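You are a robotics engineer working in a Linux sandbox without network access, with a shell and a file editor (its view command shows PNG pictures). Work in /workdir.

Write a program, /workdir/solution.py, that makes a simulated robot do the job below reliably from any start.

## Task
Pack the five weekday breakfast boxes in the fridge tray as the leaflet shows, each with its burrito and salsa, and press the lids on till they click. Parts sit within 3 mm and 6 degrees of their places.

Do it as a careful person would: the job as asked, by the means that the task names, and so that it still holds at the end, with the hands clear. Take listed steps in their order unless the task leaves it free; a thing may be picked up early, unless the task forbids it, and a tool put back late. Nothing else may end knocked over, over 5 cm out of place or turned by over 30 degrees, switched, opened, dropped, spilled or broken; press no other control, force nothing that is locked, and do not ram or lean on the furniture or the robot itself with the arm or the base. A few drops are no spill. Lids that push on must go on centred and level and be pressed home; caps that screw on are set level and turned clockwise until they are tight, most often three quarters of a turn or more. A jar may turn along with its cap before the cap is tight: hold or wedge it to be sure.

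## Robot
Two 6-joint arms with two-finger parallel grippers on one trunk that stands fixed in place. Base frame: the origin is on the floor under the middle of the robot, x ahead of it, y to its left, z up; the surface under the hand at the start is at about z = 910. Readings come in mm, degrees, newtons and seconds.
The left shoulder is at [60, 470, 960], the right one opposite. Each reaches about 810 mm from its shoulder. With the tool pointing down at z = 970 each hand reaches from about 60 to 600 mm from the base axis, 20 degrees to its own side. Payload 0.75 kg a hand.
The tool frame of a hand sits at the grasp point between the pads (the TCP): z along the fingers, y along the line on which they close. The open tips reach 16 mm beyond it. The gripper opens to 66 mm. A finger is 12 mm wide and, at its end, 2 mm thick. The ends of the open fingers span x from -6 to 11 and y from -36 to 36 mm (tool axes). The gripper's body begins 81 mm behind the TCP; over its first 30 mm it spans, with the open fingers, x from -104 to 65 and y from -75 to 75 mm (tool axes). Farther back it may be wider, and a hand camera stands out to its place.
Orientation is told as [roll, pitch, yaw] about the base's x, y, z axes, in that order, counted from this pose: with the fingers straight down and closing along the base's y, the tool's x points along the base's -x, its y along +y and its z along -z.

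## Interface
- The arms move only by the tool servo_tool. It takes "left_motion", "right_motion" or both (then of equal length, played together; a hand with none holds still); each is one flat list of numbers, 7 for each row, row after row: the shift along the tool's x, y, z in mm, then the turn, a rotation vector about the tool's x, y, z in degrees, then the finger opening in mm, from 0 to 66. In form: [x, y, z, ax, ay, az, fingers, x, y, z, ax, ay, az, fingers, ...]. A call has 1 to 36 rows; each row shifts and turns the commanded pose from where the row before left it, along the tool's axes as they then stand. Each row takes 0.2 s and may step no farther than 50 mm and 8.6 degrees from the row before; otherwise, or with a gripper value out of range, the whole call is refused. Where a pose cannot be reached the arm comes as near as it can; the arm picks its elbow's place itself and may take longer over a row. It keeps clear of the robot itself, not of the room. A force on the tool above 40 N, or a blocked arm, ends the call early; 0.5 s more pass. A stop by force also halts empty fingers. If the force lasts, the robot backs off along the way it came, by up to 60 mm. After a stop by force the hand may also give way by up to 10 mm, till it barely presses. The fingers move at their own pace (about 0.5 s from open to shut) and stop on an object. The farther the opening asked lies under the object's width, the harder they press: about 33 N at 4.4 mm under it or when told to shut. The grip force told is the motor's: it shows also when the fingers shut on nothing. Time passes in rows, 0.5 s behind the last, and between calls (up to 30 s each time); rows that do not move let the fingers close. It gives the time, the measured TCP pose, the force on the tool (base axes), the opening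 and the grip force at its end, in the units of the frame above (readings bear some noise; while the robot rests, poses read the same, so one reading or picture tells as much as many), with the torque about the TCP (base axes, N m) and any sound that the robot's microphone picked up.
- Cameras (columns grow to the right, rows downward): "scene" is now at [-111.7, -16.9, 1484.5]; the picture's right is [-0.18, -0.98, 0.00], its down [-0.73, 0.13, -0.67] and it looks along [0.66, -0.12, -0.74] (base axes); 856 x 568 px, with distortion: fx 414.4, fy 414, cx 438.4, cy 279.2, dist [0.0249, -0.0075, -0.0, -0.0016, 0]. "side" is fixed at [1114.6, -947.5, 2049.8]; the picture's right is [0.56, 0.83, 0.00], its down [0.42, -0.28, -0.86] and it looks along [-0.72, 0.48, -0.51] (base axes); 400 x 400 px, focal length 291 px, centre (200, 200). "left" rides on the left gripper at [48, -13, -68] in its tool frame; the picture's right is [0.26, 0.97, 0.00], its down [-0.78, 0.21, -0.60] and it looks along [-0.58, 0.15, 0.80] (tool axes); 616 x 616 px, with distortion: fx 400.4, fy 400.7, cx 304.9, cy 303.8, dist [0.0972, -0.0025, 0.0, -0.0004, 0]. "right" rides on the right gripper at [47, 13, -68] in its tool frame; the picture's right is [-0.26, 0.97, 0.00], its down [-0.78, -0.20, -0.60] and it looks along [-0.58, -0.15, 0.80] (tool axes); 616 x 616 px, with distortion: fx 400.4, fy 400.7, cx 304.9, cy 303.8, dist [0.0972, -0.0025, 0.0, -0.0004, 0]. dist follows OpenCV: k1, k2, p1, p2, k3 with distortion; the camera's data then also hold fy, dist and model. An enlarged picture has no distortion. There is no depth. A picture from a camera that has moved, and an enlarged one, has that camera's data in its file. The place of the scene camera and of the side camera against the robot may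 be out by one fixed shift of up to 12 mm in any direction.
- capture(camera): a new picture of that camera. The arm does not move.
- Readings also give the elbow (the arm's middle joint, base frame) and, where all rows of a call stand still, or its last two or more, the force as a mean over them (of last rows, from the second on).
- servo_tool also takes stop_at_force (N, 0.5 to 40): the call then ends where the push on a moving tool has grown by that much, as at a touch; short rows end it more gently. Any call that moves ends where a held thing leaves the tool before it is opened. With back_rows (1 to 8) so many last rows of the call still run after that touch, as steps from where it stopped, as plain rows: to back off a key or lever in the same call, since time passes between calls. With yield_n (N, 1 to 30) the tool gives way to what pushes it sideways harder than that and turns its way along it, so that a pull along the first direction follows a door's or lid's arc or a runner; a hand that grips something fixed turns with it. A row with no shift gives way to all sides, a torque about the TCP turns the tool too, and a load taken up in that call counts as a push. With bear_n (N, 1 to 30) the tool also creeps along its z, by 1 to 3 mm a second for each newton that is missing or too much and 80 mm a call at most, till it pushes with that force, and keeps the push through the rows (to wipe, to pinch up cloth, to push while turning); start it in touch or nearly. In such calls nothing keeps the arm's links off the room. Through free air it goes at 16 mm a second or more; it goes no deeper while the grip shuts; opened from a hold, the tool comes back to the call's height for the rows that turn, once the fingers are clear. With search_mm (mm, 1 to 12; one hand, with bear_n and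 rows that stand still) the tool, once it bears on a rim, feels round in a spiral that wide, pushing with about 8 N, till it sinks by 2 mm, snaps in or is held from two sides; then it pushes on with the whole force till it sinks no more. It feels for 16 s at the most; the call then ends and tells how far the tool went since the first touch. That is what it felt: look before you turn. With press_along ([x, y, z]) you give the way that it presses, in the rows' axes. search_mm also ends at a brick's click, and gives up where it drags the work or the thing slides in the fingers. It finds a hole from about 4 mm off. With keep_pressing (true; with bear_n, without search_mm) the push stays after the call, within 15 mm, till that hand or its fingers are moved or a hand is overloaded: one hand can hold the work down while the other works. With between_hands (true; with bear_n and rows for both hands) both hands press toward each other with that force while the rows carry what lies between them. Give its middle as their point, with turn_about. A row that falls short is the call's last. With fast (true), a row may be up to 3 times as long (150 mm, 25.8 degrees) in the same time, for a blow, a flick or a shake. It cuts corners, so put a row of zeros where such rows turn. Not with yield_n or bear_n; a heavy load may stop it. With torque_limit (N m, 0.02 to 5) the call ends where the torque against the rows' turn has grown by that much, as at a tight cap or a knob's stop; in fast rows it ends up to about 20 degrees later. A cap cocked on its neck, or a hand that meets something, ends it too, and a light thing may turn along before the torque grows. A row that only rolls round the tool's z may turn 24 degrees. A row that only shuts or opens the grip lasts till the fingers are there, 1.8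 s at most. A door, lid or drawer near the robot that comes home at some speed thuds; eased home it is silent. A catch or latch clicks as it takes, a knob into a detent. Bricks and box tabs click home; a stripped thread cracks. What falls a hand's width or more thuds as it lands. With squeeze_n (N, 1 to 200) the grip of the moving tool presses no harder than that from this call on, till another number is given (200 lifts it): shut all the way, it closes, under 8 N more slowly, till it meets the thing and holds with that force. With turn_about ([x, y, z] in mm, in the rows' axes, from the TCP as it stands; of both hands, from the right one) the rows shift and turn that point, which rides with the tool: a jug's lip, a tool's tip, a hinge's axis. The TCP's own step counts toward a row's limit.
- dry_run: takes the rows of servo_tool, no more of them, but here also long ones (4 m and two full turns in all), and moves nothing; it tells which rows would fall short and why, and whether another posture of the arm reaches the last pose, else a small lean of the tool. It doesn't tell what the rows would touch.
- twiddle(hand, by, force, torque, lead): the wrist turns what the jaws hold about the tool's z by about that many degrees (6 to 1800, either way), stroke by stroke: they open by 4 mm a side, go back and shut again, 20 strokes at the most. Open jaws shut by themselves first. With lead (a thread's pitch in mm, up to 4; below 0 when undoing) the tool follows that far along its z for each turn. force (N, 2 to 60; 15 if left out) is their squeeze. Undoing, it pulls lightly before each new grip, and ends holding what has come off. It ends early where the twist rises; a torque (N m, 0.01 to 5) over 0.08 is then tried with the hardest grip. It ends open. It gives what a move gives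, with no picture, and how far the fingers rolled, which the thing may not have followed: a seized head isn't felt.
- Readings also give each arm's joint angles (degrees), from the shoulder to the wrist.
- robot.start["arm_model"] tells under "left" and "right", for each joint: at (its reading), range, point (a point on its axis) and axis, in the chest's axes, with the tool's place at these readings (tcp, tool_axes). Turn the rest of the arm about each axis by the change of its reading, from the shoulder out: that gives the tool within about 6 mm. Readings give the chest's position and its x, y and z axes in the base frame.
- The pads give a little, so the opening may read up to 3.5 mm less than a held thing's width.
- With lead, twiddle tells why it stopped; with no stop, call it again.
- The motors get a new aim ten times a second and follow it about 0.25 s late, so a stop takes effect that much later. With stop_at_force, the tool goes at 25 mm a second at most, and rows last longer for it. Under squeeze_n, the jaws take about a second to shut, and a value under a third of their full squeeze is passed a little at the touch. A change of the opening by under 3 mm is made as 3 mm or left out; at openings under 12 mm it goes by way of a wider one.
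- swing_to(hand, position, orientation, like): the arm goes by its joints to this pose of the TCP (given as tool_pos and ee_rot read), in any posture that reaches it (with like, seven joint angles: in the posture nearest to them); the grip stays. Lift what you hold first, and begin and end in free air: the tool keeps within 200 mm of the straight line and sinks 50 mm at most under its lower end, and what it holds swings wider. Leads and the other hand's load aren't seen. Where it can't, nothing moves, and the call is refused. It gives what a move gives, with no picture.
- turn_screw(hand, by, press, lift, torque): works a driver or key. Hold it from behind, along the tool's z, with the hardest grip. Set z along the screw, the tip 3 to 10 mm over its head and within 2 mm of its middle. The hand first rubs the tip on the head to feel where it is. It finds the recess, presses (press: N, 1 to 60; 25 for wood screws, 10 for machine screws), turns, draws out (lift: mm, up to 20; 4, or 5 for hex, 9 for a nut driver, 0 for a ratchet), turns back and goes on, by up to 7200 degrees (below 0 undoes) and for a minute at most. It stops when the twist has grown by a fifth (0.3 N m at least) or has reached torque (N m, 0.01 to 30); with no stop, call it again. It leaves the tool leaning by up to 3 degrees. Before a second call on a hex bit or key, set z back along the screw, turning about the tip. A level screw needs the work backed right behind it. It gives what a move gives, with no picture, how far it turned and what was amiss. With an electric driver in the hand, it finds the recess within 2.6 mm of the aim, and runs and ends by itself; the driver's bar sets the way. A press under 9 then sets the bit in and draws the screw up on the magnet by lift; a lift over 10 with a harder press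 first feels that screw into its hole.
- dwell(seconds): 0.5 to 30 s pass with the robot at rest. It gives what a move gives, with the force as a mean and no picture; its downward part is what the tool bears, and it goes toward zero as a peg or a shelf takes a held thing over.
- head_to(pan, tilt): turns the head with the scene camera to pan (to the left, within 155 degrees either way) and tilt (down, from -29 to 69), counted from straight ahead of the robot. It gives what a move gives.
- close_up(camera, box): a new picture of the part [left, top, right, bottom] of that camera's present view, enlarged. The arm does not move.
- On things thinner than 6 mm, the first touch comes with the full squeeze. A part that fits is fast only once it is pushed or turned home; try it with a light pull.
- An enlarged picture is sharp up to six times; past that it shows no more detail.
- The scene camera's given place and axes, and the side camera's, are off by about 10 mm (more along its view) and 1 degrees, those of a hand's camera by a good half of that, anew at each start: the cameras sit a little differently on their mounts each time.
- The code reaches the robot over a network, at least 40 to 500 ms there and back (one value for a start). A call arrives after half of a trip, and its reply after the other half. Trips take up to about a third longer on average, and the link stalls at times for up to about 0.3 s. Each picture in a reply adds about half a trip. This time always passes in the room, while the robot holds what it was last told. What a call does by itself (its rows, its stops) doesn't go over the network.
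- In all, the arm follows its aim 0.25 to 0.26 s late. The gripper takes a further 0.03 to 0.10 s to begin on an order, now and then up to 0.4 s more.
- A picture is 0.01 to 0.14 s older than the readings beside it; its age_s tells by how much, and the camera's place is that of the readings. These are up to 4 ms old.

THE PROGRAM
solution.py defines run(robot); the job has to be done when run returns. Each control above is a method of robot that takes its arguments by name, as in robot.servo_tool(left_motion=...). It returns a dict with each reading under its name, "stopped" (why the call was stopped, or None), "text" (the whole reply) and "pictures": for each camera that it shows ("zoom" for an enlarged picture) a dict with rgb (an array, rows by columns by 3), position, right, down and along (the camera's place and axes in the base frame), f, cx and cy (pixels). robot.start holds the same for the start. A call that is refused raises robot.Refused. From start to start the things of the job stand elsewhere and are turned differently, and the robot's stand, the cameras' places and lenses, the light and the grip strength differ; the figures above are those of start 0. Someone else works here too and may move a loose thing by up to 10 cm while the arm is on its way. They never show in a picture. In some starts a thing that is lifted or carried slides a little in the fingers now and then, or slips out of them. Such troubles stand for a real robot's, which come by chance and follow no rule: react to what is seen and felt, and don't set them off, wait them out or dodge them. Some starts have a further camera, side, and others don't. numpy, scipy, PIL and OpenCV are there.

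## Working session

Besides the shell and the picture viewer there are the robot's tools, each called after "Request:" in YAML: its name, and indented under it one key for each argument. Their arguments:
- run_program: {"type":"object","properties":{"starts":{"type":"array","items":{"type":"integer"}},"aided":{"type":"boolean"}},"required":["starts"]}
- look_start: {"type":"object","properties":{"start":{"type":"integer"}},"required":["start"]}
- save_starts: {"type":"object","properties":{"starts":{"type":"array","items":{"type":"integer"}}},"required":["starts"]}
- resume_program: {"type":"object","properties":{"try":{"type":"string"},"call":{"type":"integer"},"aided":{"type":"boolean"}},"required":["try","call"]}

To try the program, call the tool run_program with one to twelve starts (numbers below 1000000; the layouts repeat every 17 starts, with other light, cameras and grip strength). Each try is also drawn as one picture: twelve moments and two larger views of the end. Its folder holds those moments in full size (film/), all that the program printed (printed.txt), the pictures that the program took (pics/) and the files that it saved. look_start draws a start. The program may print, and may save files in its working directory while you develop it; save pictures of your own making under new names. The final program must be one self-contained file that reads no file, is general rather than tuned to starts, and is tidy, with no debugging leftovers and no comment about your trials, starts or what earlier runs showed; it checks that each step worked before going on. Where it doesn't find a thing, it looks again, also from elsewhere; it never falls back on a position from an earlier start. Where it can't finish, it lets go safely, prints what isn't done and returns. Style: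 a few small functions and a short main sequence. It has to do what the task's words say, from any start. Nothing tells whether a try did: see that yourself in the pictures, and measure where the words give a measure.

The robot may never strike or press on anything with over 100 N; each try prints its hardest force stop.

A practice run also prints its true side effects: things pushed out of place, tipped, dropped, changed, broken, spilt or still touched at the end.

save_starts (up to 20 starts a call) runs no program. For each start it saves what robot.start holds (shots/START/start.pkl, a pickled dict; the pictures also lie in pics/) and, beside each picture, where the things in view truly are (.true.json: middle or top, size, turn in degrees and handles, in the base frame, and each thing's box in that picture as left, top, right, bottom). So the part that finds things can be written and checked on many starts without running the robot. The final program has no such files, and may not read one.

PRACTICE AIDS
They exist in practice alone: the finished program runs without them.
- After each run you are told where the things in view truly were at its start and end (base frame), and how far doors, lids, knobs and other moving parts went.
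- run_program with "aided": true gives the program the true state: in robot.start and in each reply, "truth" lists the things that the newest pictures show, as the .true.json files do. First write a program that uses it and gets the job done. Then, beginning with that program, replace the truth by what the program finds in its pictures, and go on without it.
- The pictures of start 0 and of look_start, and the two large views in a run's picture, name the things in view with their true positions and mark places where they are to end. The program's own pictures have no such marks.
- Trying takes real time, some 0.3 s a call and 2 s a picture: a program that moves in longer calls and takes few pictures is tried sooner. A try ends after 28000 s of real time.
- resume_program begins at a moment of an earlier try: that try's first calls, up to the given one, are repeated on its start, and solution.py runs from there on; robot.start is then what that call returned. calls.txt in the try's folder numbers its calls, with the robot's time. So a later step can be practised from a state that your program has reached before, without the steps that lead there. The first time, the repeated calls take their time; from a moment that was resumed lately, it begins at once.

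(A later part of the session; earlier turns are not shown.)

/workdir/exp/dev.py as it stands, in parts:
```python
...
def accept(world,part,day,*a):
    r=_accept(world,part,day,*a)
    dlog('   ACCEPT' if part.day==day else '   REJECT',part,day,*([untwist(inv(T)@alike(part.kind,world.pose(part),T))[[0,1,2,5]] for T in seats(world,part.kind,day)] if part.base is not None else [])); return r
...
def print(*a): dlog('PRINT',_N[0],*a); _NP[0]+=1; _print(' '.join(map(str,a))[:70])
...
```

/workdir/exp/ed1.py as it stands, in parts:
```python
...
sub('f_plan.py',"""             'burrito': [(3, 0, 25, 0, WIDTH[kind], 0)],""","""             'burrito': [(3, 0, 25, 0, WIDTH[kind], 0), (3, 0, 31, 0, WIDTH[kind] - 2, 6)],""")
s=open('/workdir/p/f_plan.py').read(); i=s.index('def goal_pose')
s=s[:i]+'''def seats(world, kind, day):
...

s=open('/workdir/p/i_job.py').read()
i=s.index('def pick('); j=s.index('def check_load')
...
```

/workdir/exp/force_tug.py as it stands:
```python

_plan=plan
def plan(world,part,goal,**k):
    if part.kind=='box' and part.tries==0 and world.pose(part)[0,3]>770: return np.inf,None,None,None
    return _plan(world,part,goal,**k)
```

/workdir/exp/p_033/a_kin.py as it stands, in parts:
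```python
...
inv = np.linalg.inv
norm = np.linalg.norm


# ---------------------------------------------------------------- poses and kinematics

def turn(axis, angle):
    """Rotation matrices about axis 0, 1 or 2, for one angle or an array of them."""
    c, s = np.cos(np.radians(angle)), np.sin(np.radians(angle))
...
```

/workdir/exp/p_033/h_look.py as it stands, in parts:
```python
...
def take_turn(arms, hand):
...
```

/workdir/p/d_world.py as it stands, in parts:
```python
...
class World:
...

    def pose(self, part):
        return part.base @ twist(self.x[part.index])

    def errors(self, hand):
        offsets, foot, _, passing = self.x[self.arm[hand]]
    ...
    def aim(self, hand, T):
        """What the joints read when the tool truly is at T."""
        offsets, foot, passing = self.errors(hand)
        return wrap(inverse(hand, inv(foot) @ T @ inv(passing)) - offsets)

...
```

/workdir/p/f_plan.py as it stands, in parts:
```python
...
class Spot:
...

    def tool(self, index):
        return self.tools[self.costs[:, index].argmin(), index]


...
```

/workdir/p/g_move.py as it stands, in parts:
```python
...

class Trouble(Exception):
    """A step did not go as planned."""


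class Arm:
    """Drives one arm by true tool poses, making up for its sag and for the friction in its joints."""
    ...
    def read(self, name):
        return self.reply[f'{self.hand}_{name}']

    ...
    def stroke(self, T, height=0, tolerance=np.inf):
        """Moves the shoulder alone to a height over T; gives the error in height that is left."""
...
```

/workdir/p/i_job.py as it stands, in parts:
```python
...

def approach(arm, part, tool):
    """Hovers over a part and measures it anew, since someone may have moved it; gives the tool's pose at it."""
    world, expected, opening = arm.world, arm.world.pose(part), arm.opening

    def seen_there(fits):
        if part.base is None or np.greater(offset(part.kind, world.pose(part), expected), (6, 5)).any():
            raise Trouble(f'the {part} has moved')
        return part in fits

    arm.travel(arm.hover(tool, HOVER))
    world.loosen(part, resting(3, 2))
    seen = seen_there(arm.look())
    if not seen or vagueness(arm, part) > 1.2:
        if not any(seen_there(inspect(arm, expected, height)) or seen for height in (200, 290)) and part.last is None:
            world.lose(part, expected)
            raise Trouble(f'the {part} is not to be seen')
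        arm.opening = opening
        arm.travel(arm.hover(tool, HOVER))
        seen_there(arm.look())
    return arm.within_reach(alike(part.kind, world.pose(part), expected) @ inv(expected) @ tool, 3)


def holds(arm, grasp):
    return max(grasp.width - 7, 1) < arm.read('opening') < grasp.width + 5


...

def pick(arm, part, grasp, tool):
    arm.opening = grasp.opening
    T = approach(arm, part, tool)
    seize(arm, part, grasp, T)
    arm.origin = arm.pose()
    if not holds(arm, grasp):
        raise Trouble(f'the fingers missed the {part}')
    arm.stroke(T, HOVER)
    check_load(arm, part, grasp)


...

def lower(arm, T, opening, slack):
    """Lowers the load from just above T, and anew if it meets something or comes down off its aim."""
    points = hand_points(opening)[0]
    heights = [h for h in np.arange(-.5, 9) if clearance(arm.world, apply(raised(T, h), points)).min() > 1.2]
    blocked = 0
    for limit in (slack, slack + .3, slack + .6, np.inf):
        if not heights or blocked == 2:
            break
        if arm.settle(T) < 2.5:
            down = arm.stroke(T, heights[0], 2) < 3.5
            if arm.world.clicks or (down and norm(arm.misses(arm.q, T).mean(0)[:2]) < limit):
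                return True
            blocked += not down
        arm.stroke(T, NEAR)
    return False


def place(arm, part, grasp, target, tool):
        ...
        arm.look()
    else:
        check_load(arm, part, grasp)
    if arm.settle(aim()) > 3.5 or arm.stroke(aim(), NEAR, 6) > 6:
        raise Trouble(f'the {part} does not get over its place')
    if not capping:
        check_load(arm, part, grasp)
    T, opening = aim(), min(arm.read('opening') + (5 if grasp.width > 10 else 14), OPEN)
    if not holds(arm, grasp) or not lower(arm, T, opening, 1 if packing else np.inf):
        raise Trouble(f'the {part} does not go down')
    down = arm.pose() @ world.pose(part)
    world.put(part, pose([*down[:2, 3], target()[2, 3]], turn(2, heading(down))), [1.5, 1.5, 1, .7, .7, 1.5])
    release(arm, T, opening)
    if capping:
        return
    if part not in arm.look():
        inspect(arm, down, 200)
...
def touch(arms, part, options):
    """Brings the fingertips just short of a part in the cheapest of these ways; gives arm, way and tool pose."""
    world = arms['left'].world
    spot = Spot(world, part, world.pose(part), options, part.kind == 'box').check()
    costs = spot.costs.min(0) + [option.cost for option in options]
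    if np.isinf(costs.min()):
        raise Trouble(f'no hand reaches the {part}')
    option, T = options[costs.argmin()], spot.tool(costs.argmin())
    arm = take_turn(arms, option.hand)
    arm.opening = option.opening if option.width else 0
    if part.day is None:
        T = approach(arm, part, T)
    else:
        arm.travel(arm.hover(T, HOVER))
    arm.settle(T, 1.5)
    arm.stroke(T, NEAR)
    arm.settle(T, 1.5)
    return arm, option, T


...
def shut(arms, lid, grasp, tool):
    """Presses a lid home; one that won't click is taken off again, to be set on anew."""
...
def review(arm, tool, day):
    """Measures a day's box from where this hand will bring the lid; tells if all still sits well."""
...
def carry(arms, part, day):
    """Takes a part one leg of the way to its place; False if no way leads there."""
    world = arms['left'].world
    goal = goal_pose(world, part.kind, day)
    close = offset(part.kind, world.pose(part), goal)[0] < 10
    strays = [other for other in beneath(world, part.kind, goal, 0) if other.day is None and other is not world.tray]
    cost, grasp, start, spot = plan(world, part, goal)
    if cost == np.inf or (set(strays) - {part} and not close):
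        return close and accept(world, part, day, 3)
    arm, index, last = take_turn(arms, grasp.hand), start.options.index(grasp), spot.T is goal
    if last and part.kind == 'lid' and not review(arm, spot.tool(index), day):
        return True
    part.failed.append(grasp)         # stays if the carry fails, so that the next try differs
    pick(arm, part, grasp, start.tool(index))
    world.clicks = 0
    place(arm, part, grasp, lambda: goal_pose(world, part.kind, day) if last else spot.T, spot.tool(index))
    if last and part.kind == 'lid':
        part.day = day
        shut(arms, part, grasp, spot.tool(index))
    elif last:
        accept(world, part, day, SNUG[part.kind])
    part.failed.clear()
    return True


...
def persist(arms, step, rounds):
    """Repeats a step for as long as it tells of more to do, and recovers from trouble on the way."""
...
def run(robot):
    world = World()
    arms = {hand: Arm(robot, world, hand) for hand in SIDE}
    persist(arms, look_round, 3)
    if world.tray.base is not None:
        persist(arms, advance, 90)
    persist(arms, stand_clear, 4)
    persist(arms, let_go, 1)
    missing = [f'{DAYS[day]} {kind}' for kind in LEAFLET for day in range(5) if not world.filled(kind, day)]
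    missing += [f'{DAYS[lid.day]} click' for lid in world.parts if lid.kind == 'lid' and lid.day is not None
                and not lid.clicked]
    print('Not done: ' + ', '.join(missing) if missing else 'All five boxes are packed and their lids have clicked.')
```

```bash
cd /workdir && for r in 032_start22 032_start36 032_start50 034_start70; do echo "== $r"; grep -n -B9 -A1 "PRINT.*slipped" runs/$r/log.txt | grep -v "settle\|TROUBLE" | cut -c1-170; done; grep -il "thud" runs/03[2-4]*/log.txt
```

```text
== 032_start22
210-   stroke 261 0 -0.0 n 1 [ 0.6 -1.  -0.   0.6 -0.8  0.2] F [3.2, -1.4, -0.7]
211-   fingers 262 0 -> 56.4 22.5 1.2s
212-  look 264 l t=587 
213-   load 264 1.00/43 held [-0.   0.  -0.  -0.   0.1 -0.2] op 56.4
214-PLACE 264 red box [550.3 108.8 915.1] 0
215-  look 267 l t=602 obox:0.91/23
216-   load 267 0.29/42 held [ 0. -0. -0. -0. -0. -0.] op 54.3
218:PRINT 267 Trying again: the red box has slipped
219-RECOVER 267 
== 032_start36
655-PICK 683 clear lid (643,-411,910,92) R45/41
656-  look 686 r t=1501 clid:1.00/76
659-   stroke 691 0 0.4 n 3 [-2.1 -0.8  0.  -2.1 -0.7 -0.1] F [-3.1, 0.5, -0.9]
660-   fingers 692 0 -> 55.2 15.0 1.5s
661-  look 694 r t=1515 
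662-   load 694 0.35/45 held [-0. -0.  0.  0.  0.  0.] op 54.9
664:PRINT 694 Trying again: the clear lid has slipped
665-RECOVER 694 
--
681-   stroke 715 0 17.4 n 2 [ 2.5  0.   0.   2.5  0.2 -0.1] F [-8.1, 1.7, -0.9]
683-   stroke 723 0 6.8 n 4 [-0.4  1.6  0.  -0.4  1.5  0.1] F [-4.6, 0.4, -1.2]
685-   stroke 727 0 -1.7 n 2 [ 0.4 -0.9 -0.   0.4 -0.8 -0.3] F [-1.1, -0.7, -0.9]
686-   fingers 728 0 -> 54.9 13.7 1.7s
687-  look 730 r t=1606 
688-   load 730 0.35/48 held [ 0. -0. -0.  0.  0.  0.] op 54.9
690:PRINT 730 Trying again: the clear lid has slipped
691-RECOVER 730 
== 032_start50
558-PICK 556 clear lid (539,-409,910,93) R-30/28
559-  look 558 r t=1256 clid:1.00/22 clid:1.00/64
562-   stroke 564 0 0.4 n 2 [ 1.1  0.   0.   1.1 -0.2 -0.3] F [0.3, -0.1, -0.4]
563-   fingers 565 0 -> 54.5 12.8 1.5s
564-  look 567 r t=1272 
565-   load 567 0.35/46 held [ 0. -0.  0. -0. -0. -0.] op 54.5
567:PRINT 567 Trying again: the clear lid has slipped
568-RECOVER 567 
--
612-PICK 609 clear lid (540,-409,910,92) R-30/20
613-  look 611 r t=1410 clid:1.00/24 clid:1.00/61
616-   stroke 615 0 1.7 n 2 [-0.1  0.1  0.  -0.1  0.2  0.1] F [1.2, 0.1, -0.1]
617-   fingers 616 0 -> 54.5 13.3 1.7s
618-  look 618 r t=1424 
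619-   load 618 0.35/45 held [ 0. -0.  0.  0.  0.  0.] op 54.5
621:PRINT 618 Trying again: the clear lid has slipped
622-RECOVER 618 
== 034_start70
480-PICK 505 clear lid (534,-411,910,90) R-30/28
481-  look 508 r t=1147 clid:1.00/60
484-   stroke 511 0 0.0 n 1 [ 0.7  0.2  0.   0.7  0.4 -0.3] F [4.0, 1.8, -1.0]
485-   fingers 512 0 -> 54.8 12.9 1.6s
486-  look 514 r t=1158 
487-   load 514 0.37/43 held [0. 0. 0. 0. 0. 0.] op 54.8
489:PRINT 514 Trying again: the clear lid has slipped
490-RECOVER 514 
runs/033_start55/log.txt
runs/033_start65/log.txt
```

```bash
cd /workdir && for r in 033_start55 033_start65; do echo "== $r"; grep -n -i -B8 -A8 "thud" runs/$r/log.txt | grep -v "settle" | cut -c1-190; done; echo; grep -h "   load" runs/03[2-4]*/log.txt | python3 -c "
import sys,re,numpy as np
n=0;b=0
for l in sys.stdin:
    v=np.array(re.search(r'\[(.*)\]',l).group(1).split(),float); n+=1
    if np.linalg.norm(v[:3])>3 or np.linalg.norm(v[3:])>4: b+=1
print(n,b)"
```

```text
== 033_start55
235-   ~ 289 tra[546, -74, 918][-1, -1, 0]
236-   ! 289 servo_tool None ['stops so far: 3, the hardest at 46 N']
237-   ~ 290 box[404, 204, 932][1, 0, 0]
238-   ! 290 servo_tool None ['stops so far: 3, the hardest at 46 N']
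239-   ~ 291 tra[547, -74, 918][1, 0, 0] bur[349, 136, 928][-2, -3, 0]
240-   ! 291 servo_tool None ['stops so far: 3, the hardest at 46 N']
242-   ~ 292 cup[319, -218, 930][-2, -7, 0] cup[405, -219, 930][3, -5, 0]
243:   ! 292 servo_tool None ['heard: thud, thud, thud', 'stops so far: 3, the hardest at 46 N']
244-   ~ 293 cup[319, -219, 930][0, -1, 0] bur[341, -182, 931][0, -1, 0] bur[350, -99, 931][1, -2, 0] bur[391, -121, 931][3, 0, 0]
245-   ! 293 servo_tool None ['stops so far: 3, the hardest at 46 N']
246-   ! 294 servo_tool None ['stops so far: 3, the hardest at 46 N']
247-   stroke 294 1 15.6 n 3 [-444.9 -385.2  -62.5 -534.8 -472.3   62.5] F [-1.8, 4.3, -0.5]
248-   ! 295 servo_tool None ['stops so far: 3, the hardest at 46 N']
249-   fingers 295 7.9 -> 7.8 0.1 1.4s
250-   ! 296 servo_tool None ['stops so far: 3, the hardest at 46 N']
251-   ! 297 servo_tool None ['stops so far: 3, the hardest at 46 N']
== 033_start65
206-INSPECT 258 [679.4 251.9]
207-   ~ 259 box[589, 286, 926][-5, 0, 0]
208-   ! 259 servo_tool None ['stops so far: 1, the hardest at 42 N']
209-  look 260 l t=667 gtra:0.86/37
210-ADVANCE 260
211-   ! 261 swing_to None ['stops so far: 1, the hardest at 42 N']
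212-PICK 261 yellow box (759,259,910,17) Lp-81/46
213-   ~ 262 box[586, 286, 926][-3, 0, 0]
214:   ! 262 servo_tool None ['heard: thud', 'stops so far: 1, the hardest at 42 N']
215-  look 263 l t=674 
216-INSPECT 263 [759.1 259.4]
217-   ! 264 servo_tool None ['stops so far: 1, the hardest at 42 N']
218-   ! 265 servo_tool None ['stops so far: 1, the hardest at 42 N']
219-   fingers 265 66.0 -> 65.8 0.0 2.2s
220-  look 266 l t=682  LOST yellow box
221-TROUBLE in pick the yellow box has moved
222-PRINT 266 Trying again: the yellow box has moved

2158 38
```

```bash
cd /workdir && for r in 033_start55 033_start65; do echo "== $r"; grep -n "PICK\|PLACE\|PRINT\|stop\b\|force\|blocked\|fingers\|  load" runs/$r/log.txt | grep -v "stops so far" | sed -n 1,400p | awk -F: -v a=$([ $r = 033_start55 ] && echo 150 || echo 160) '$1>a && $1<a+85' | cut -c1-170; done; echo; grep -n "   load" runs/03[2-4]*/log.txt | python3 -c "
import sys,re,numpy as np
for l in sys.stdin:
    v=np.array(re.search(r'\[(.*)\]',l).group(1).split(),float)
    if np.linalg.norm(v[:3])>3 or np.linalg.norm(v[3:])>4: print(l.strip().replace('runs/','').replace('/log.txt',''))"
```

```text
== 033_start55
154:   load 189 0.92/65 held [ 0.1  0.1 -0.1  0.2 -0.2  0. ] op 56.6
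157:   fingers 191 61.6 -> 61.4 0.0 1.3s
162:PICK 196 orange box (642,291,910,-95) Lp-56/35
168:   fingers 201 0 -> 1.9 33.1 1.3s
170:   load 203 1.00/30 held [ 1.4 -1.6  0.  -0.7 -0.  -0.6] op 1.9
171:PLACE 203 orange box [553.8   6.9 915.9] 0
173:   load 206 1.00/29 held [-0.2 -0.1 -0.3 -0.1  0.2 -0. ] op 1.9
177:   load 211 1.00/29 held [-0. -0. -0. -0.  0. -0.] op 1.9
189:PRINT 249 Trying again: the orange box does not go down
192:TROUBLE in recover stopped in row 5 (left hand): the force on the tool passed its limit at 41 N (the readings are from after the stop); the commanded pose is now the 
193:PRINT 257 Trying again: stopped in row 5 (left hand): the force on the tool passed its limit at 41 N (the readings are from after the stop); the commanded pose is now
209:TROUBLE in recover stopped in row 3 (left hand): the force on the tool passed its limit at 46 N (the readings are from after the stop); the commanded pose is now the 
210:PRINT 269 Trying again: stopped in row 3 (left hand): the force on the tool passed its limit at 46 N (the readings are from after the stop); the commanded pose is now
222:TROUBLE in recover stopped in row 3 (left hand): the force on the tool passed its limit at 44 N (the readings are from after the stop); the commanded pose is now the 
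223:PRINT 279 Trying again: stopped in row 3 (left hand): the force on the tool passed its limit at 44 N (the readings are from after the stop); the commanded pose is now
== 033_start65
171:TROUBLE in pick the fingers did not get down at the yellow box
172:PRINT 226 Trying again: the fingers did not get down at the yellow box
175:   fingers 227 27.1 -> 27.0 0.1 1.8s
179:PICK 232 yellow box (754,261,910,17) Lp-81/41
193:TROUBLE in pick stopped in row 4 (left hand): the force on the tool passed its limit at 42 N (the readings are from after the stop); the commanded pose is now the mea
194:PRINT 253 Trying again: stopped in row 4 (left hand): the force on the tool passed its limit at 42 N (the readings are from after the stop); the commanded pose is now
201:   fingers 256 26.3 -> 25.2 0.0 4.1s
212:PICK 261 yellow box (759,259,910,17) Lp-81/46
219:   fingers 265 66.0 -> 65.8 0.0 2.2s
222:PRINT 266 Trying again: the yellow box has moved
225:   fingers 267 66.0 -> 65.8 0.0 3.9s

032_start22:169:   load 215 1.00/24 held [-0.3  0.1 -3.4  0.1  2.6  0.1] op 1.7
032_start34:704:   load 760 0.89/36 held [-2.9  0.5 -4.4  0.1  4.3  0.4] op 56.4
032_start36:124:   load 154 1.00/21 held [ 1.6 -0.3 -3.2  0.4 -2.3  0.3] op 1.8
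032_start36:150:   load 181 1.00/31 held [-1.3  0.4 -5.1  0.3  3.7  0.1] op 1.8
032_start40:164:   load 199 1.00/28 held [-1.7 -1.1 -3.9  0.1  3.2 -0.2] op 1.9
032_start40:691:   load 695 0.78/45 held [-3.   0.  -6.9 -1.   9.3  0.7] op 54.7
032_start40:694:   load 697 1.00/49 held [-1.2 -0.1 -4.1  0.5  4.1 -0.5] op 54.2
032_start41:596:   load 652 0.86/44 held [-0.4  0.2  3.7 -0.1 -0.7  0.5] op 54.7
032_start41:737:   load 795 0.81/47 held [-3.3 -0.  -0.1 -0.9  3.2 -0.1] op 54.7
032_start41:740:   load 798 1.00/44 held [ 1.9 -0.5  4.3  0.1 -2.9 -0.5] op 54.7
032_start43:139:   load 171 1.00/29 held [-0.7 -1.  -5.6 -0.2  4.  -0.2] op 1.8
032_start43:528:   load 547 0.81/54 held [-0.5 -0.4 -3.1  0.9 -2.9  0.6] op 54.1
032_start46:24:   load 51 1.00/65 held [ 4.3 -0.7 -5.  -1.3 -6.9 -0.1] op 56.5
032_start46:27:   load 54 0.97/58 held [ 1.6  0.4  1.8  0.6 -4.3  0.3] op 56.1
032_start46:83:   load 115 1.00/28 held [-0.7 -0.1 -3.8  0.5  2.6 -0.1] op 1.8
032_start46:108:   load 139 1.00/20 held [ 1.2  0.4 -4.1  0.4 -3.   0.1] op 1.8
032_start46:410:   load 432 0.89/38 held [-0.1  0.4 -3.2 -0.2  0.   0. ] op 41.1
032_start46:691:   load 715 1.00/42 held [ 0.2 -0.2 -4.1 -0.2  0.7 -0.3] op 54.3
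032_start47:71:   load 100 1.00/27 held [-0.4 -0.  -3.5 -0.1  2.5  0.2] op 1.8
032_start50:162:   load 190 1.00/21 held [-1.5  0.2 -3.9  0.2  2.7  0.2] op 1.8
033_start52:99:   load 145 1.00/40 held [-0.4  3.3  0.7  0.9  0.1  0.9] op 1.8
033_start56:69:   load 102 1.00/42 held [ 0.4  0.1  4.7  0.2 -0.5 -0.1] op 55.6
033_start61:29:   load 55 1.00/40 held [-1.9  0.   8.7  0.2  4.5 -0.3] op 55.2
033_start61:578:   load 606 0.81/54 held [ 1.1 -0.3 -3.4  0.9 -3.3  0.4] op 54.8
033_start67:562:   load 575 0.96/45 held [ 2.6  0.7 -4.8  0.2  0.1  0.2] op 54.5
034_start69:127:   load 158 0.89/38 held [ 0.1  1.9  2.9  1.   0.3 -0.2] op 1.9
034_start69:161:   load 188 1.00/46 held [-2.5  0.  -5.1  0.2  4.6 -0.2] op 1.8
034_start69:253:   load 276 0.80/65 held [-1.2 -0.   3.  -0.4  1.4 -0. ] op 55.6
034_start69:257:   load 279 1.00/63 held [ 1.1 -0.1  3.   0.1 -1.6 -0.3] op 55.6
034_start72:682:   load 743 0.91/57 held [  6.8   0.3 -16.6   1.5 -19.3   1. ] op 54.0
034_start80:72:   load 99 1.00/30 held [-0.3 -0.  -5.1  1.2  0.8 -0.3] op 1.5
034_start80:471:   load 492 1.00/46 held [-0.2 -0.2 -3.9  0.   0.9 -0.1] op 54.3
034_start81:305:   load 375 0.97/65 held [ 1.9 -0.3  2.5 -0.2 -2.1 -0.4] op 56.2
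034_start81:715:   load 802 0.87/53 held [ 0.4 -0.2 -4.5  0.3  0.6  0.1] op 54.0
034_start81:756:   load 849 0.80/51 held [-0.4  0.4 -5.  -0.1  2.5  0.6] op 54.0
034_start82:192:   load 223 0.79/38 held [ 0.1 -0.3 -2.5  4.9  1.2 -0.8] op 1.6
034_start83:170:   load 204 0.83/47 held [-4.2  0.5 -1.3  0.7  7.1  0.4] op 56.0
034_start83:602:   load 637 0.98/51 held [  4.7   0.1 -10.2   0.3 -18.4   0.1] op 54.9
```

```bash
cd /workdir && sed -n 160,252p runs/033_start55/log.txt | grep -v "stops so far: ., the hardest at .. N'\]$" | cut -c1-230; diff <(cat exp/p_033/*.py) <(cat p/*.py) | head -150
```

```text
   ACCEPT yellow box 2 [ 0.2  0.5  0.2 -0.1] [ 0.2  0.5  0.2 -0.1]
ADVANCE 194
PICK 196 orange box (642,291,910,-95) Lp-56/35
  look 198 l t=517 obox:1.00/51
   settle 198 0.7 n 0 d=588
   settle 199 0.9 n 0 d=588
   stroke 200 0 0.2 n 1 [-0.6  0.6  0.  -0.5  0.8  0.1] F [-7.0, 0.0, -1.8]
   ~ 201 box[640, 297, 926][-1, -1, 0]
   fingers 201 0 -> 1.9 33.1 1.3s
  look 203 l t=526 
   load 203 1.00/30 held [ 1.4 -1.6  0.  -0.7 -0.  -0.6] op 1.9
PLACE 203 orange box [553.8   6.9 915.9] 0
  look 206 l t=542 ybox:1.00/36
   load 206 1.00/29 held [-0.2 -0.1 -0.3 -0.1  0.2 -0. ] op 1.9
   settle 209 0.8 n 3 d=609
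   stroke 210 12 6.0 n 1 [-1.3  1.6 -0.1 -1.3  0.9  0.1] F [-2.0, 2.7, -0.9]
  look 211 l t=553 
   load 211 1.00/29 held [-0. -0. -0. -0.  0. -0.] op 1.9
   settle 218 5.8 n 7 d=609
   stroke 220 12 -2.0 n 2 [-4.5  2.  -1.2 -4.5  3.2  1.2] F [6.2, -9.3, -1.1]
   settle 227 13.6 n 7 d=609
   ~ 229 box[547, 21, 941][-4, 7, -1]
   stroke 229 12 -3.2 n 2 [-8.7  9.6 -1.7 -8.7  8.6  1.7] F [5.8, -9.1, 0.8]
   settle 236 21.2 n 7 d=609
   stroke 239 12 1.4 n 3 [-10.6  13.4  -1.8 -10.6  10.6   1.8] F [2.7, -2.9, 0.0]
   settle 246 27.5 n 7 d=609
   ~ 249 tra[547, -73, 918][0, 1, 0]
   stroke 249 12 3.6 n 3 [-10.6  23.4  -3.2 -10.4  17.9   3.2] F [-2.5, 4.0, -0.1]
TROUBLE in place the orange box does not go down
PRINT 249 Trying again: the orange box does not go down
RECOVER 249 
   ! 257 servo_tool stopped in row 5 (left hand): the force on the tool passed its limit at 41 N (the readings are from after the stop); the commanded pose is now the measured one ['stops so far: 1, the hardest at 41 N', 'stopped 
TROUBLE in recover stopped in row 5 (left hand): the force on the tool passed its limit at 41 N (the readings are from after the stop); the commanded pose is now the measured one
PRINT 257 Trying again: stopped in row 5 (left hand): the force on the tool passed its limit at 41 N (the readings are from after the stop); the commanded pose is now the measured one
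RECOVER 257 
   ~ 268 bur[352, 147, 931][0, -6, 0]
   ~ 269 bur[352, 142, 931][0, -5, 0]
   ! 269 servo_tool stopped in row 3 (left hand): the force on the tool passed its limit at 46 N (the readings are from after the stop); the commanded pose is now the measured one ['stops so far: 2, the hardest at 46 N', 'stopped 
TROUBLE in recover stopped in row 3 (left hand): the force on the tool passed its limit at 46 N (the readings are from after the stop); the commanded pose is now the measured one
PRINT 269 Trying again: stopped in row 3 (left hand): the force on the tool passed its limit at 46 N (the readings are from after the stop); the commanded pose is now the measured one
RECOVER 269 
   ! 279 servo_tool stopped in row 3 (left hand): the force on the tool passed its limit at 44 N (the readings are from after the stop); the commanded pose is now the measured one ['stops so far: 3, the hardest at 46 N', 'stopped 
TROUBLE in recover stopped in row 3 (left hand): the force on the tool passed its limit at 44 N (the readings are from after the stop); the commanded pose is now the measured one
PRINT 279 Trying again: stopped in row 3 (left hand): the force on the tool passed its limit at 44 N (the readings are from after the stop); the commanded pose is now the measured one
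RECOVER 279 
   ~ 287 bur[351, 139, 928][0, -3, 0]
   ~ 289 tra[546, -74, 918][-1, -1, 0]
   ~ 290 box[404, 204, 932][1, 0, 0]
   ~ 291 tra[547, -74, 918][1, 0, 0] bur[349, 136, 928][-2, -3, 0]
   settle 291 348.7 n 7 d=589
   ~ 292 cup[319, -218, 930][-2, -7, 0] cup[405, -219, 930][3, -5, 0]
   ~ 293 cup[319, -219, 930][0, -1, 0] bur[341, -182, 931][0, -1, 0] bur[350, -99, 931][1, -2, 0] bur[391, -121, 931][3, 0, 0]
   stroke 294 1 15.6 n 3 [-444.9 -385.2  -62.5 -534.8 -472.3   62.5] F [-1.8, 4.3, -0.5]
   fingers 295 7.9 -> 7.8 0.1 1.4s
INSPECT 297 [ 144.8 -126.3]
223,226c223,225
<     def __init__(self, shot, reply, hand):
<         self.lens = shot['pictures'][hand]
<         self.hand, self.q, self.opening = hand, joints(reply, hand), reply[hand + '_opening']
<         self.rgb = cv2.GaussianBlur(self.lens['rgb'].astype(np.float32), (0, 0), 0.7)
---
>     def __init__(self, lens, reply, hand):
>         self.lens, self.hand, self.q, self.opening = lens, hand, joints(reply, hand), reply[hand + '_opening']
>         self.rgb = cv2.GaussianBlur(lens['rgb'].astype(np.float32), (0, 0), 0.7)
383c382,383
<         self.tries = 0        # how often it was set in its place, or sought, in vain
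---
>         self.tries = 0        # how often it was set in its place, dragged or sought in vain
>         self.failed = []      # the grasps that came to nothing since it was last carried
402d401
<         self.failed = []      # the grasps that came to nothing since the last good one
817c816
<              'burrito': [(3, 0, 25, 0, WIDTH[kind], 0)],
---
>              'burrito': [(x, 0, 25, 0, WIDTH[kind], cost) for x, cost in ((3, 0), (-7, 1.5), (-16, 5))],
862c861
<     options = [Grasp(hand, x, y, z, yaw + skew, -tilt, 3, z / 4 + abs(skew) / 5, way=turn(2, yaw) @ [75, 0, 0])
---
>     options = [Grasp(hand, x, y, z, yaw + skew, -tilt, 3, z / 4 + abs(skew) / 5, way=turn(2, yaw) @ [75, 0, 2])
941c940
<     fees = np.array([grasp.cost + 3 * world.failed.count(grasp) + 10 for grasp in options])
---
>     fees = np.array([grasp.cost + (10, 13, 20, np.inf)[part.failed.count(grasp)] for grasp in options])
1226c1225,1229
<         self.view = View(self.call('capture', camera=self.hand), self.reply, self.hand)
---
>         lens = self.call('capture', camera=self.hand)['pictures'][self.hand]
>         if norm(lens['position'] - (forward(self.hand, self.q) @ MOUNT[self.hand])[:3, 3]) > 1.8:
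>             self.call('dwell', seconds=2)     # the arm was still creeping
>             lens = self.call('capture', camera=self.hand)['pictures'][self.hand]
>         self.view = View(lens, self.reply, self.hand)
1406c1409
<     if not holds(arm, grasp) or (fit and fit.good.mean() < .5 and len(world.failed) < 4):
---
>     if not holds(arm, grasp) or (fit and fit.good.mean() < .5 and len(part.failed) < 4):
1422c1425,1428
<     for limit in (slack, slack + .3, slack + .6, np.inf) if heights else ():
---
>     blocked = 0
>     for limit in (slack, slack + .3, slack + .6, np.inf):
>         if not heights or blocked == 2:
>             break
1426a1433
>             blocked += not down
1464c1471
< # ---------------------------------------------------------------- working on lids with the fingertips
---
> # ---------------------------------------------------------------- working with the fingertips
1466,1467c1473,1474
< def touch(arms, lid, options):
<     """Brings the fingertips just short of a lid in the cheapest of these ways; gives arm, way and tool pose."""
---
> def touch(arms, part, options):
>     """Brings the fingertips just short of a part in the cheapest of these ways; gives arm, way and tool pose."""
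1469c1476
<     spot = Spot(world, lid, world.pose(lid), options, False).check()
---
>     spot = Spot(world, part, world.pose(part), options, part.kind == 'box').check()
1472c1479
<         raise Trouble('no hand reaches a lid')
---
>         raise Trouble(f'no hand reaches the {part}')
1476,1477c1483,1484
<     if lid.day is None:
<         T = approach(arm, lid, T)
---
>     if part.day is None:
>         T = approach(arm, part, T)
1486,1490c1493,1497
< def drag(arms, lid):
<     """Draws a lid that lies too far for a grasp toward the robot."""
<     world = arms['left'].world
<     start = world.pose(lid)
<     arm, rake, T = touch(arms, lid, rakes())
---
> def drag(arms, part):
>     """Draws a lid or a box that lies too far for a carry toward the robot."""
>     world, pinch = arms['left'].world, part.kind == 'box'
>     part.tries += 1
>     arm, rake, T = touch(arms, part, tugs() if pinch else rakes())
1494a1502,1504
>     world.lose(part, pose(way / 2) @ world.pose(part))
>     if pinch:
>         arm.fingers(0, squeeze_n=200)
1495a1506,1507
>     if pinch:
>         arm.fingers(rake.opening)
1497,1498c1509,1510
<     world.lose(lid, pose(way / 2) @ start)
<     inspect(arm, lid.last, 250)
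---
>     part.failed.clear()
>     inspect(arm, part.last, 250)
1565c1577
<     world.failed.append(grasp)        # stays if the carry fails, so that the next try differs
---
>     part.failed.append(grasp)         # stays if the carry fails, so that the next try differs
1574c1586
<     world.failed.clear()
---
>     part.failed.clear()
1582c1594,1595
<     for day in days:
---
>     from_left = sum(world.pose(part)[1, 3] for part in loose) > 0
>     for day in sorted(days, reverse=from_left):       # the far end first, so that no load passes over finished work
1587c1600,1601
<     far = [part for part in loose if kind == 'lid' and world.pose(part)[0, 3] > 560]
---
>     far = [part for part in loose
>            if kind in ('box', 'lid') and world.pose(part)[0, 3] > 560 and world.pose(part)[2, 3] < TABLE + 3]
1595c1609
<     world, ready = arms['left'].world, range(4, -1, -1)
---
>     world, ready = arms['left'].world, range(5)
1641a1656,1664
> def let_go(arms):
>     """The last resort: sets a load that could not be taken back down right where it hangs."""
>     for arm in arms.values():
>         if arm.load():
>             lowest = apply(arm.pose() @ arm.world.pose(arm.load()), corners(arm.load().kind))[:, 2].min()
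>             arm.stroke(raised(arm.pose(), TABLE - lowest), 1, 3)
>             release(arm, arm.pose(), OPEN)
> 
> 
1663a1687
>     persist(arms, let_go, 1)
```

```bash
cd /workdir && mkdir -p exp/p_034 && cp p/*.py exp/p_034/ && python3 - <<'EOF'
def sub(f,a,b):
    s=open(f).read(); assert s.count(a)==1,(f,a,s.count(a)); open(f,'w').write(s.replace(a,b))
# Trouble goes to the top
sub('p/g_move.py','''class Trouble(Exception):
    """A step did not go as planned."""


''','')
sub('p/a_kin.py','''norm = np.linalg.norm

''','''norm = np.linalg.norm


class Trouble(Exception):
    """A step did not go as planned."""

''')
sub('p/d_world.py','''    def pose(self, part):
        return part.base''','''    def pose(self, part):
        if part is None or part.base is None:
            raise Trouble('a part has gone astray')
        return part.base''')
sub('p/i_job.py','''    return all(accept(world, part, day, 2.8) for part in packed if part.base is not None) \\
        and all(part.day == day for part in packed)''','''    return all(accept(world, part, day, 2.8) for part in packed)''')
# the approach starts from the pose that the plan was made for
sub('p/i_job.py','''def approach(arm, part, tool):
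    """Hovers over a part and measures it anew, since someone may have moved it; gives the tool's pose at it."""
    world, expected, opening = arm.world, arm.world.pose(part), arm.opening
''','''def approach(arm, spot, grasp):
    """Hovers over a part and measures it anew, since someone may have moved it; gives the tool's pose at it."""
    world, opening, part, expected, tool = arm.world, arm.opening, spot.part, spot.T, spot.tool(grasp)
''')
sub('p/i_job.py','''def pick(arm, part, grasp, tool):
    arm.opening = grasp.opening
    T = approach(arm, part, tool)
''','''def pick(arm, part, grasp, spot):
    arm.opening = grasp.opening
    T = approach(arm, spot, grasp)
''')
sub('p/f_plan.py','''    def tool(self, index):
        return''','''    def tool(self, grasp):
        index = self.options.index(grasp)
        return''')
sub('p/i_job.py','''    option, T = options[costs.argmin()], spot.tool(costs.argmin())
    arm = take_turn(arms, option.hand)
''','''    option = options[costs.argmin()]
    arm, T = take_turn(arms, option.hand), spot.tool(option)
''')
sub('p/i_job.py',"T = approach(arm, part, T)\n    else","T = approach(arm, spot, option)\n    else")
sub('p/i_job.py','''    arm, index, last = take_turn(arms, grasp.hand), start.options.index(grasp), spot.T is goal
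    if last and part.kind == 'lid' and not review(arm, spot.tool(index), day):''','''    arm, tool, last = take_turn(arms, grasp.hand), spot.tool(grasp), spot.T is goal
    if last and part.kind == 'lid' and not review(arm, tool, day):''')
sub('p/i_job.py',"pick(arm, part, grasp, start.tool(index))","pick(arm, part, grasp, start)")
sub('p/i_job.py',"else spot.T, spot.tool(index))","else spot.T, tool)")
sub('p/i_job.py',"shut(arms, part, grasp, spot.tool(index))","shut(arms, part, grasp, tool)")
# a load that has sagged may touch down early where it is only set aside
sub('p/i_job.py','''def lower(arm, T, opening, slack):
    """Lowers the load from just above T, and anew if it meets something or comes down off its aim."""''','''def lower(arm, T, opening, slack, sag):
    """Lowers the load from just above T, and anew if it lands more than slack off its aim or sag above it."""''')
sub('p/i_job.py',"down = arm.stroke(T, heights[0], 2) < 3.5","down = arm.stroke(T, heights[0], 2) < sag")
sub('p/i_job.py','''    if not holds(arm, grasp) or not lower(arm, T, opening, 1 if packing else np.inf):''','''    slack, sag = (1, 3.5) if packing else (np.inf, 3.5 if level > 1 else 7)
    if not holds(arm, grasp) or not lower(arm, T, opening, slack, sag):''')
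sub('p/i_job.py',"persist(arms, advance, 90)","persist(arms, advance, 120)")
EOF
grep -n "\.tool(" exp/plan_sim.py exp/dev.py exp/job_sim.py exp/force_tug.py | head; python3 exp/downs.py 034 | tail -30
```

```text
034_start69 ['box', '152', 915.9, [4.5, 3.9]] TROUBLE in place the orange box does not go down
034_start74 ['lid', '691', 943.1, [5.8, 5.7]] TROUBLE in place the clear lid does not go down
034_start76 ['lid', '517', 942.6, [6.3, -1.1]]    result [ 0.4 -0.3 -0.   0.4 -0.   0.1]
034_start80 ['lid', '516', 943.0, [4.4, 4.0]] TROUBLE in place the clear lid does not go down
034_start80 ['lid', '668', 942.9, [4.5, 4.4]] TROUBLE in place the clear lid does not go down
034_start81 ['box', '95', 925.3, [3.6, 0.9]]    result [0.  0.3 0.  0.1 0.3 0.3]
034_start81 ['lid', '726', 942.6, [14.3, 14.1]] TROUBLE in place the clear lid does not go down
034_start81 ['lid', '987', 942.7, [12.7, 11.7]] TROUBLE in place the clear lid does not go down
('box', 0, 'TROUBLE') 4
('box', 1, 'result') 61
('box', 2, 'TROUBLE') 1
('box', 2, 'result') 17
('box', 3, 'result') 4
('box', 4, 'result') 3
('burrito', 0, 'TROUBLE') 1
('burrito', 1, 'result') 48
('burrito', 2, 'result') 12
('burrito', 3, 'result') 2
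('cup', 0, 'TROUBLE') 1
('cup', 1, 'result') 33
('cup', 2, 'result') 20
('cup', 3, 'result') 7
('lid', 1, 'result') 60
('lid', 2, 'TROUBLE') 5
('lid', 2, 'result') 1
```

```bash
cd /workdir && for f in runs/034_*/log.txt; do grep -H -B14 "TROUBLE in place" $f | awk -v f=$f 'BEGIN{p=""} /PLACE/{p=""} {p=p"\n"$0} /TROUBLE in place/{ if ($0 !~ /lid/) print p; p=""}' | sed 's/runs\/034_//; s/\/log.txt//' | cut -c1-150; done
```

```text
start69-   load 155 0.95/41 held [ 0.   0.2 -0.1 -0.2 -0.   0.1] op 1.9
start69-   settle 156 0.8 n 1 d=533
start69-   stroke 157 12 0.1 n 1 [ 0.4  0.9  0.1  0.4  1.  -0.1] F [-0.4, -0.3, -0.9]
start69-  look 158 l t=372 gtra:0.98/42
start69-   load 158 0.89/38 held [ 0.1  1.9  2.9  1.   0.3 -0.2] op 1.9
start69-   settle 159 0.6 n 1 d=530
start69-   stroke 161 -0.5 4.5 n 2 [ 0.3  0.9 -0.3  0.3  0.4  0.3] F [-0.9, 1.4, 3.4]
start69-   stroke 162 12 -3.6 n 1 [ 0.6  1.6 -0.3  0.6  0.8  0.3] F [0.8, -1.0, -1.9]
start69-   ~ 163 box[554, 111, 938][-1, -1, 1]
start69-   settle 163 0.7 n 1 d=530
start69-   ~ 165 box[555, 111, 932][1, 0, 0]
start69-   stroke 165 -0.5 3.9 n 2 [ 1.  -0.5 -0.3  1.  -0.3  0.3] F [-0.8, 1.6, 5.2]
start69-   ~ 166 box[556, 111, 932][1, 0, 0]
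start69-   stroke 166 12 -8.8 n 1 [ 1.5  0.3 -0.1  1.5  0.2  0.1] F [8.0, -2.6, 1.8]
start69:TROUBLE in place the orange box does not go down

start69-PLACE 185 yellow box [551.7  27.4 915.9] 0
start69-  look 188 l t=439 gtra:0.93/28
start69-   load 188 1.00/46 held [-2.5  0.  -5.1  0.2  4.6 -0.2] op 1.8
start69-   settle 190 0.5 n 2 d=505
start69-   stroke 191 12 -0.9 n 1 [ 0.1  0.9 -0.5  0.1  0.9  0.5] F [-0.3, -0.9, -2.1]
start69-  look 192 l t=444 
start69-   load 192 1.00/46 held [-0.1  0.1 -0.3  0.1  0.1 -0. ] op 1.8
start69:TROUBLE in place the yellow box does not go down

start69-PLACE 595 clear lid [350.   0. 910.] 105
start69-   ! 597 servo_tool stopped in row 17 (right hand): the held thing left the tool; the commanded pose is now the measured one ['stopped in row 
start69:TROUBLE in place stopped in row 17 (right hand): the held thing left the tool; the commanded pose is now the measured one

start72-PLACE 78 blue box [ 551.9 -251.2  916.3] -1
start72-   ! 79 servo_tool stopped in row 18 (right hand): the held thing left the tool; the commanded pose is now the measured one ['stopped in row 1
start72:TROUBLE in place stopped in row 18 (right hand): the held thing left the tool; the commanded pose is now the measured one

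start74-PLACE 327 green burrito [440. 360. 910.] 60
start74-   ! 328 servo_tool stopped in row 16 (left hand): the held thing left the tool; the commanded pose is now the measured one ['stopped in row 1
start74:TROUBLE in place stopped in row 16 (left hand): the held thing left the tool; the commanded pose is now the measured one

start74-PLACE 413 red cup [501.5   4.6 918.3] 0
start74-   ! 414 servo_tool stopped in row 12 (right hand): the held thing left the tool; the commanded pose is now the measured one ['stopped in row 
start74:TROUBLE in place stopped in row 12 (right hand): the held thing left the tool; the commanded pose is now the measured one

start80-PLACE 123 yellow box [520. 440. 910.] 90
start80-   ! 125 servo_tool stopped in row 32 (left hand): the held thing left the tool; the commanded pose is now the measured one ['stopped in row 3
start80:TROUBLE in place stopped in row 32 (left hand): the held thing left the tool; the commanded pose is now the measured one

start80-PLACE 289 green burrito [579.5 118.4 918.7] 0
start80-   ~ 290 bur[339, 167, 931][-1, 7, 0]
start80-   ! 290 servo_tool stopped in row 5 (left hand): the held thing left the tool; the commanded pose is now the measured one ['stopped in row 5 
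start80:TROUBLE in place stopped in row 5 (left hand): the held thing left the tool; the commanded pose is now the measured one

start81-   settle 286 0.4 n 1 d=443
start81-   stroke 287 12 -0.7 n 1 [-0.6  0.2 -0.1 -0.7  0.5  0.1] F [1.2, 0.5, -0.1]
start81-  look 288 l t=700 
start81-   load 288 None held [ 0.  0.  0.  0.  0. -0.] op 2.0
start81-   ~ 289 box[440, 436, 933][1, -1, 0]
start81-   ~ 290 box[440, 436, 934][0, 0, 1]
start81-   settle 290 0.4 n 2 d=443
start81-   ~ 292 box[440, 435, 926][1, 0, 0]
start81-   stroke 292 -0.5 3.9 n 2 [ 0.8 -1.5 -0.9  1.2 -2.2  0.9] F [-2.0, 1.0, 5.7]
start81-   stroke 293 12 -1.7 n 1 [-0.1 -0.7 -0.3 -0.2 -0.5  0.3] F [2.4, 1.6, 0.4]
start81-   settle 293 0.7 n 0 d=443
start81-   ~ 295 box[440, 435, 926][1, 0, 0]
start81-   stroke 295 -0.5 4.0 n 2 [ 0.9 -1.1 -1.5  1.7 -2.3  1.5] F [-5.1, -0.9, 6.9]
start81-   stroke 296 12 -3.8 n 1 [ 0.5  0.4 -0.4  0.6  0.3  0.4] F [-1.1, 0.0, 0.2]
start81:TROUBLE in place the yellow box does not go down

--
start81-  look 325 l t=789 
start81-   load 325 None held [ 0. -0.  0.  0.  0.  0.] op 1.8
start81-   ~ 326 box[439, 437, 930][-1, 0, 0]
start81-   settle 326 0.4 n 1 d=435
start81-   ~ 328 box[441, 435, 926][1, -1, 0]
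start81-   stroke 328 -0.5 6.0 n 2 [ 1.4 -0.6 -0.8  2.5 -2.5  0.8] F [-2.5, -1.6, 5.8]
start81-   stroke 329 12 -1.1 n 1 [ 1.1 -0.4  0.   1.7 -1.5 -0. ] F [2.0, 0.8, 0.4]
start81-   ~ 330 box[438, 436, 929][-3, 0, -1]
start81-   ~ 331 box[439, 437, 929][1, 1, 0]
start81-   settle 331 0.7 n 2 d=435
start81-   ~ 333 box[442, 435, 927][2, 0, 1]
start81-   stroke 333 -0.5 6.0 n 2 [ 2.8 -0.7 -1.2  3.8 -2.4  1.2] F [-0.5, 0.7, 9.8]
start81-   ~ 334 box[442, 436, 928][0, 1, 1]
start81-   stroke 334 12 -4.3 n 1 [ 2.1 -0.1 -0.5  2.8 -1.2  0.5] F [2.7, 1.0, -0.7]
start81:TROUBLE in place the yellow box does not go down

start82-PLACE 110 green box [514.9   8.8 925.2] 90
start82-  look 113 l t=281 
start82-   load 113 0.98/44 held [ 0.1 -0.1 -0.1 -0.  -0.   0. ] op 56.7
start82-   settle 114 0.8 n 1 d=565
start82-   ! 115 servo_tool stopped in row 5 (left hand): the held thing left the tool; the commanded pose is now the measured one ['stopped in row 5 
start82:TROUBLE in place stopped in row 5 (left hand): the held thing left the tool; the commanded pose is now the measured one

start83-PLACE 182 orange box [560.8   9.6 915.5] 1
start83-   ~ 183 box[527, 452, 926][1, 18, 0]
start83-   ! 183 servo_tool stopped in row 5 (left hand): the held thing left the tool; the commanded pose is now the measured one ['stopped in row 5 
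start83:TROUBLE in place stopped in row 5 (left hand): the held thing left the tool; the commanded pose is now the measured one
```

```bash
cd /workdir && python3 - <<'EOF'
import glob,re
for f in sorted(glob.glob('runs/03[0-4]_*/log.txt')):
    L=open(f).read().split('\n')
    for i,l in enumerate(L):
        if l.startswith('   !') and 'left the tool' in l:
            j=max(k for k in range(i) if L[k].startswith(('PICK','PLACE')))
            pk=max(k for k in range(i) if L[k].startswith('PICK'))
            nxt=[]
            for m in L[i:i+40]:
                nxt+=re.findall(r'\+(\w+ \w+\([-\d,]+\))',m)
                if m.startswith('SEEK'): nxt.append('seek')
                if m.startswith('PICK'): break
            print(f[5:-8],L[pk][5:60],'|',L[j][:5],re.search(r'\[.*\]',L[j]).group(0) if 'PLACE' in L[j] else '','| row',re.search(r'row (\d+)',l).group(1),'thud' if 'thud' in l else '',nxt)
EOF
grep -h "left the tool" runs/034_start74/log.txt | head -2
```

```text
030_start20 487 green burrito (337,64,910,1) R3/41 | PICK   | row 3  []
030_start20 555 green burrito (336,67,910,3) R3/28 | PICK   | row 4  []
030_start20 628 green burrito (332,66,910,3) R3/20 | PLACE [ 581.3 -159.3  918.7] | row 5  []
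030_start20 704 green burrito (329,67,910,3) R3/51 | PICK   | row 4  []
030_start20 752 green burrito (325,67,910,3) R3/35 | PICK   | row 3  []
030_start20 772 green burrito (326,68,910,4) R3/46 | PICK   | row 4  []
030_start20 791 green burrito (326,68,910,4) R3/28 | PICK   | row 4  []
030_start20 809 green burrito (326,69,910,4) R3/35 | PLACE [ 581.3 -159.3  918.8] | row 7  []
030_start20 962 green burrito (315,73,910,2) R3/41 | PICK   | row 5  []
030_start20 1009 green burrito (314,74,910,2) R3/46 | PICK   | row 4  []
030_start20 1056 green burrito (314,76,910,3) R3/28 | PICK   | row 4  []
030_start20 1201 green burrito (303,79,910,4) R3/51 | PICK   | row 4  []
030_start20 1221 green burrito (303,81,910,3) R3/41 | PICK   | row 4  []
030_start20 1292 green burrito (302,80,910,4) R3/46 | PICK   | row 5  []
030_start20 1312 green burrito (302,81,910,4) R3/35 | PICK   | row 4  []
030_start20 1404 green burrito (299,83,910,5) R3/28 | PICK   | row 5  []
030_start20 1424 green burrito (299,85,910,5) R3/28 | PLACE [ 581.3 -159.2  919. ] | row 7  []
030_start20 1453 green burrito (297,87,910,5) R3/51 | PICK   | row 4  []
030_start20 1474 green burrito (297,88,910,4) R3/41 | PICK   | row 5  []
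030_start20 1520 green burrito (298,90,910,4) R3/35 | PICK   | row 4  []
030_start20 1593 green burrito (298,93,910,-0) R3/51 | PICK   | row 4  []
030_start20 1636 green burrito (311,-120,910,-90) R3/-15 | PLACE [ 581.3 -159.2  919.1] | row 5  []
030_start20 1656 green burrito (308,-119,910,90) R3/20 | PICK   | row 4  []
030_start20 1676 green burrito (309,-118,910,90) R3/20 | PLACE [ 581.3 -159.1  919. ] | row 8  []
030_start20 1703 green burrito (306,-120,910,90) R3/-15 | PLACE [ 581.3 -159.1  919.1] | row 5  []
030_start20 1723 green burrito (305,-119,910,89) R3/20 | PICK   | row 4  []
030_start20 1743 green burrito (306,-118,910,90) R3/20 | PLACE [ 581.3 -159.1  919. ] | row 5  []
030_start20 1769 green burrito (304,-118,910,91) R3/-28 | PICK   | row 4  []
030_start20 1788 green burrito (305,-117,910,91) R3/-28 | PLACE [ 581.3 -159.1  919. ] | row 6  []
030_start20 1810 green burrito (306,-117,910,91) R3/-15 | PICK   | row 4  []
030_start20 1829 green burrito (306,-116,910,91) R3/-15 | PLACE [ 581.2 -159.1  919. ] | row 4  []
030_start20 1853 green burrito (304,-117,910,92) R3/28 | PICK   | row 4  []
030_start20 1899 green burrito (304,-120,910,93) R3/20 | PICK   | row 4  []
030_start20 1976 green burrito (303,-121,910,94) R3/-28 | PICK   | row 4  []
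030_start20 2019 green burrito (303,-120,910,93) R3/-15 | PICK   | row 5  []
030_start20 2038 green burrito (305,-119,910,93) R3/35 | PICK   | row 4  []
030_start20 2086 green burrito (307,-119,910,92) R3/28 | PICK   | row 4  []
030_start22 104 green box (501,-20,925,90) R-15/35 | PICK   | row 7  []
030_start22 1200 red burrito (364,154,910,-1) L3/35 | PICK   | row 9  []
030_start22 1279 red burrito (367,152,910,-2) L3/35 | PLACE [310. -40. 910.] | row 13  []
030_start22 1304 red burrito (298,50,910,-3) R3/46 | PICK   | row 5  []
030_start22 1477 green burrito (362,90,910,-5) L3/46 | PICK   | row 4  []
030_start22 1791 red cup (398,-218,910,2) R0/28 | PICK   | row 9  []
030_start27 557 green burrito (342,-134,910,2) R3/35 | PLACE [ 575.5 -158.   918.5] | row 12  []
030_start27 817 green burrito (385,-102,910,-1) R3/41 | PICK   | row 4  []
030_start27 1110 green burrito (384,-101,910,26) R3/51 | PICK   | row 4  []
030_start27 1154 green burrito (385,-100,910,26) R3/55 | PICK   | row 4  []
030_start27 1212 green burrito (384,-103,910,26) R3/28 | PICK   | row 4  []
030_start27 1232 green burrito (387,-101,910,26) R3/35 | PICK   | row 4  []
030_start27 1283 green burrito (386,-101,910,26) R3/20 | PICK   | row 4  []
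030_start27 1304 green burrito (387,-101,910,27) R3/46 | PICK   | row 4  []
030_start27 1371 green burrito (386,-103,910,27) R3/51 | PICK   | row 4  []
030_start27 1407 green burrito (387,-101,910,27) R3/55 | PICK   | row 4  []
030_start27 1520 green burrito (386,-104,910,27) R3/10 | PLACE [ 575.3 -158.4  918.2] | row 12  []
030_start28 346 green burrito (334,80,910,-1) L3/51 | PICK   | row 5  []
030_start28 368 green burrito (332,75,910,-2) L3/55 | PICK   | row 6  []
030_start28 530 green burrito (377,48,910,-1) L3/55 | PICK   | row 4  []
030_start28 569 green burrito (378,45,910,-1) L3/51 | PICK   | row 4  []
030_start32 446 green burrito (586,-163,919,1) R3/35 | PICK   | row 4  []
030_start32 657 green burrito (342,-80,910,153) R3/28 | PICK   | row 4  []
030_start32 702 green burrito (340,-77,910,153) R3/28 | PLACE [ 588.9 -162.6  918.6] | row 5  []
030_start32 826 green burrito (335,-80,910,152) R3/20 | PICK   | row 4  []
030_start32 847 green burrito (336,-79,910,151) R3/20 | PLACE [ 588.9 -162.6  918.6] | row 5  []
030_start32 997 green burrito (331,-84,910,153) R3/41 | PICK   | row 4  []
030_start32 1086 green burrito (331,-85,910,154) R3/20 | PICK   | row 4  []
030_start32 1178 green burrito (322,-85,910,150) R3/-28 | PLACE [ 589.  -162.6  918.6] | row 6  []
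030_start32 1255 green burrito (320,-90,910,151) R3/28 | PICK   | row 4  []
030_start32 1328 green burrito (317,-90,910,151) R3/46 | PICK   | row 4  []
030_start32 1396 green burrito (318,-93,910,150) R3/20 | PICK   | row 4  []
030_start32 1442 green burrito (315,-94,910,149) R3/20 | PLACE [ 589.  -162.5  918.8] | row 13  []
   ! 328 servo_tool stopped in row 16 (left hand): the held thing left the tool; the commanded pose is now the measured one ['stopped in row 16 (left hand): the held thing left the tool; the commanded pose is now the measured one']
TROUBLE in place stopped in row 16 (left hand): the held thing left the tool; the commanded pose is now the measured oneTraceback (most recent call last):
  File "<stdin>", line 6, in <module>
ValueError: max() iterable argument is empty
```

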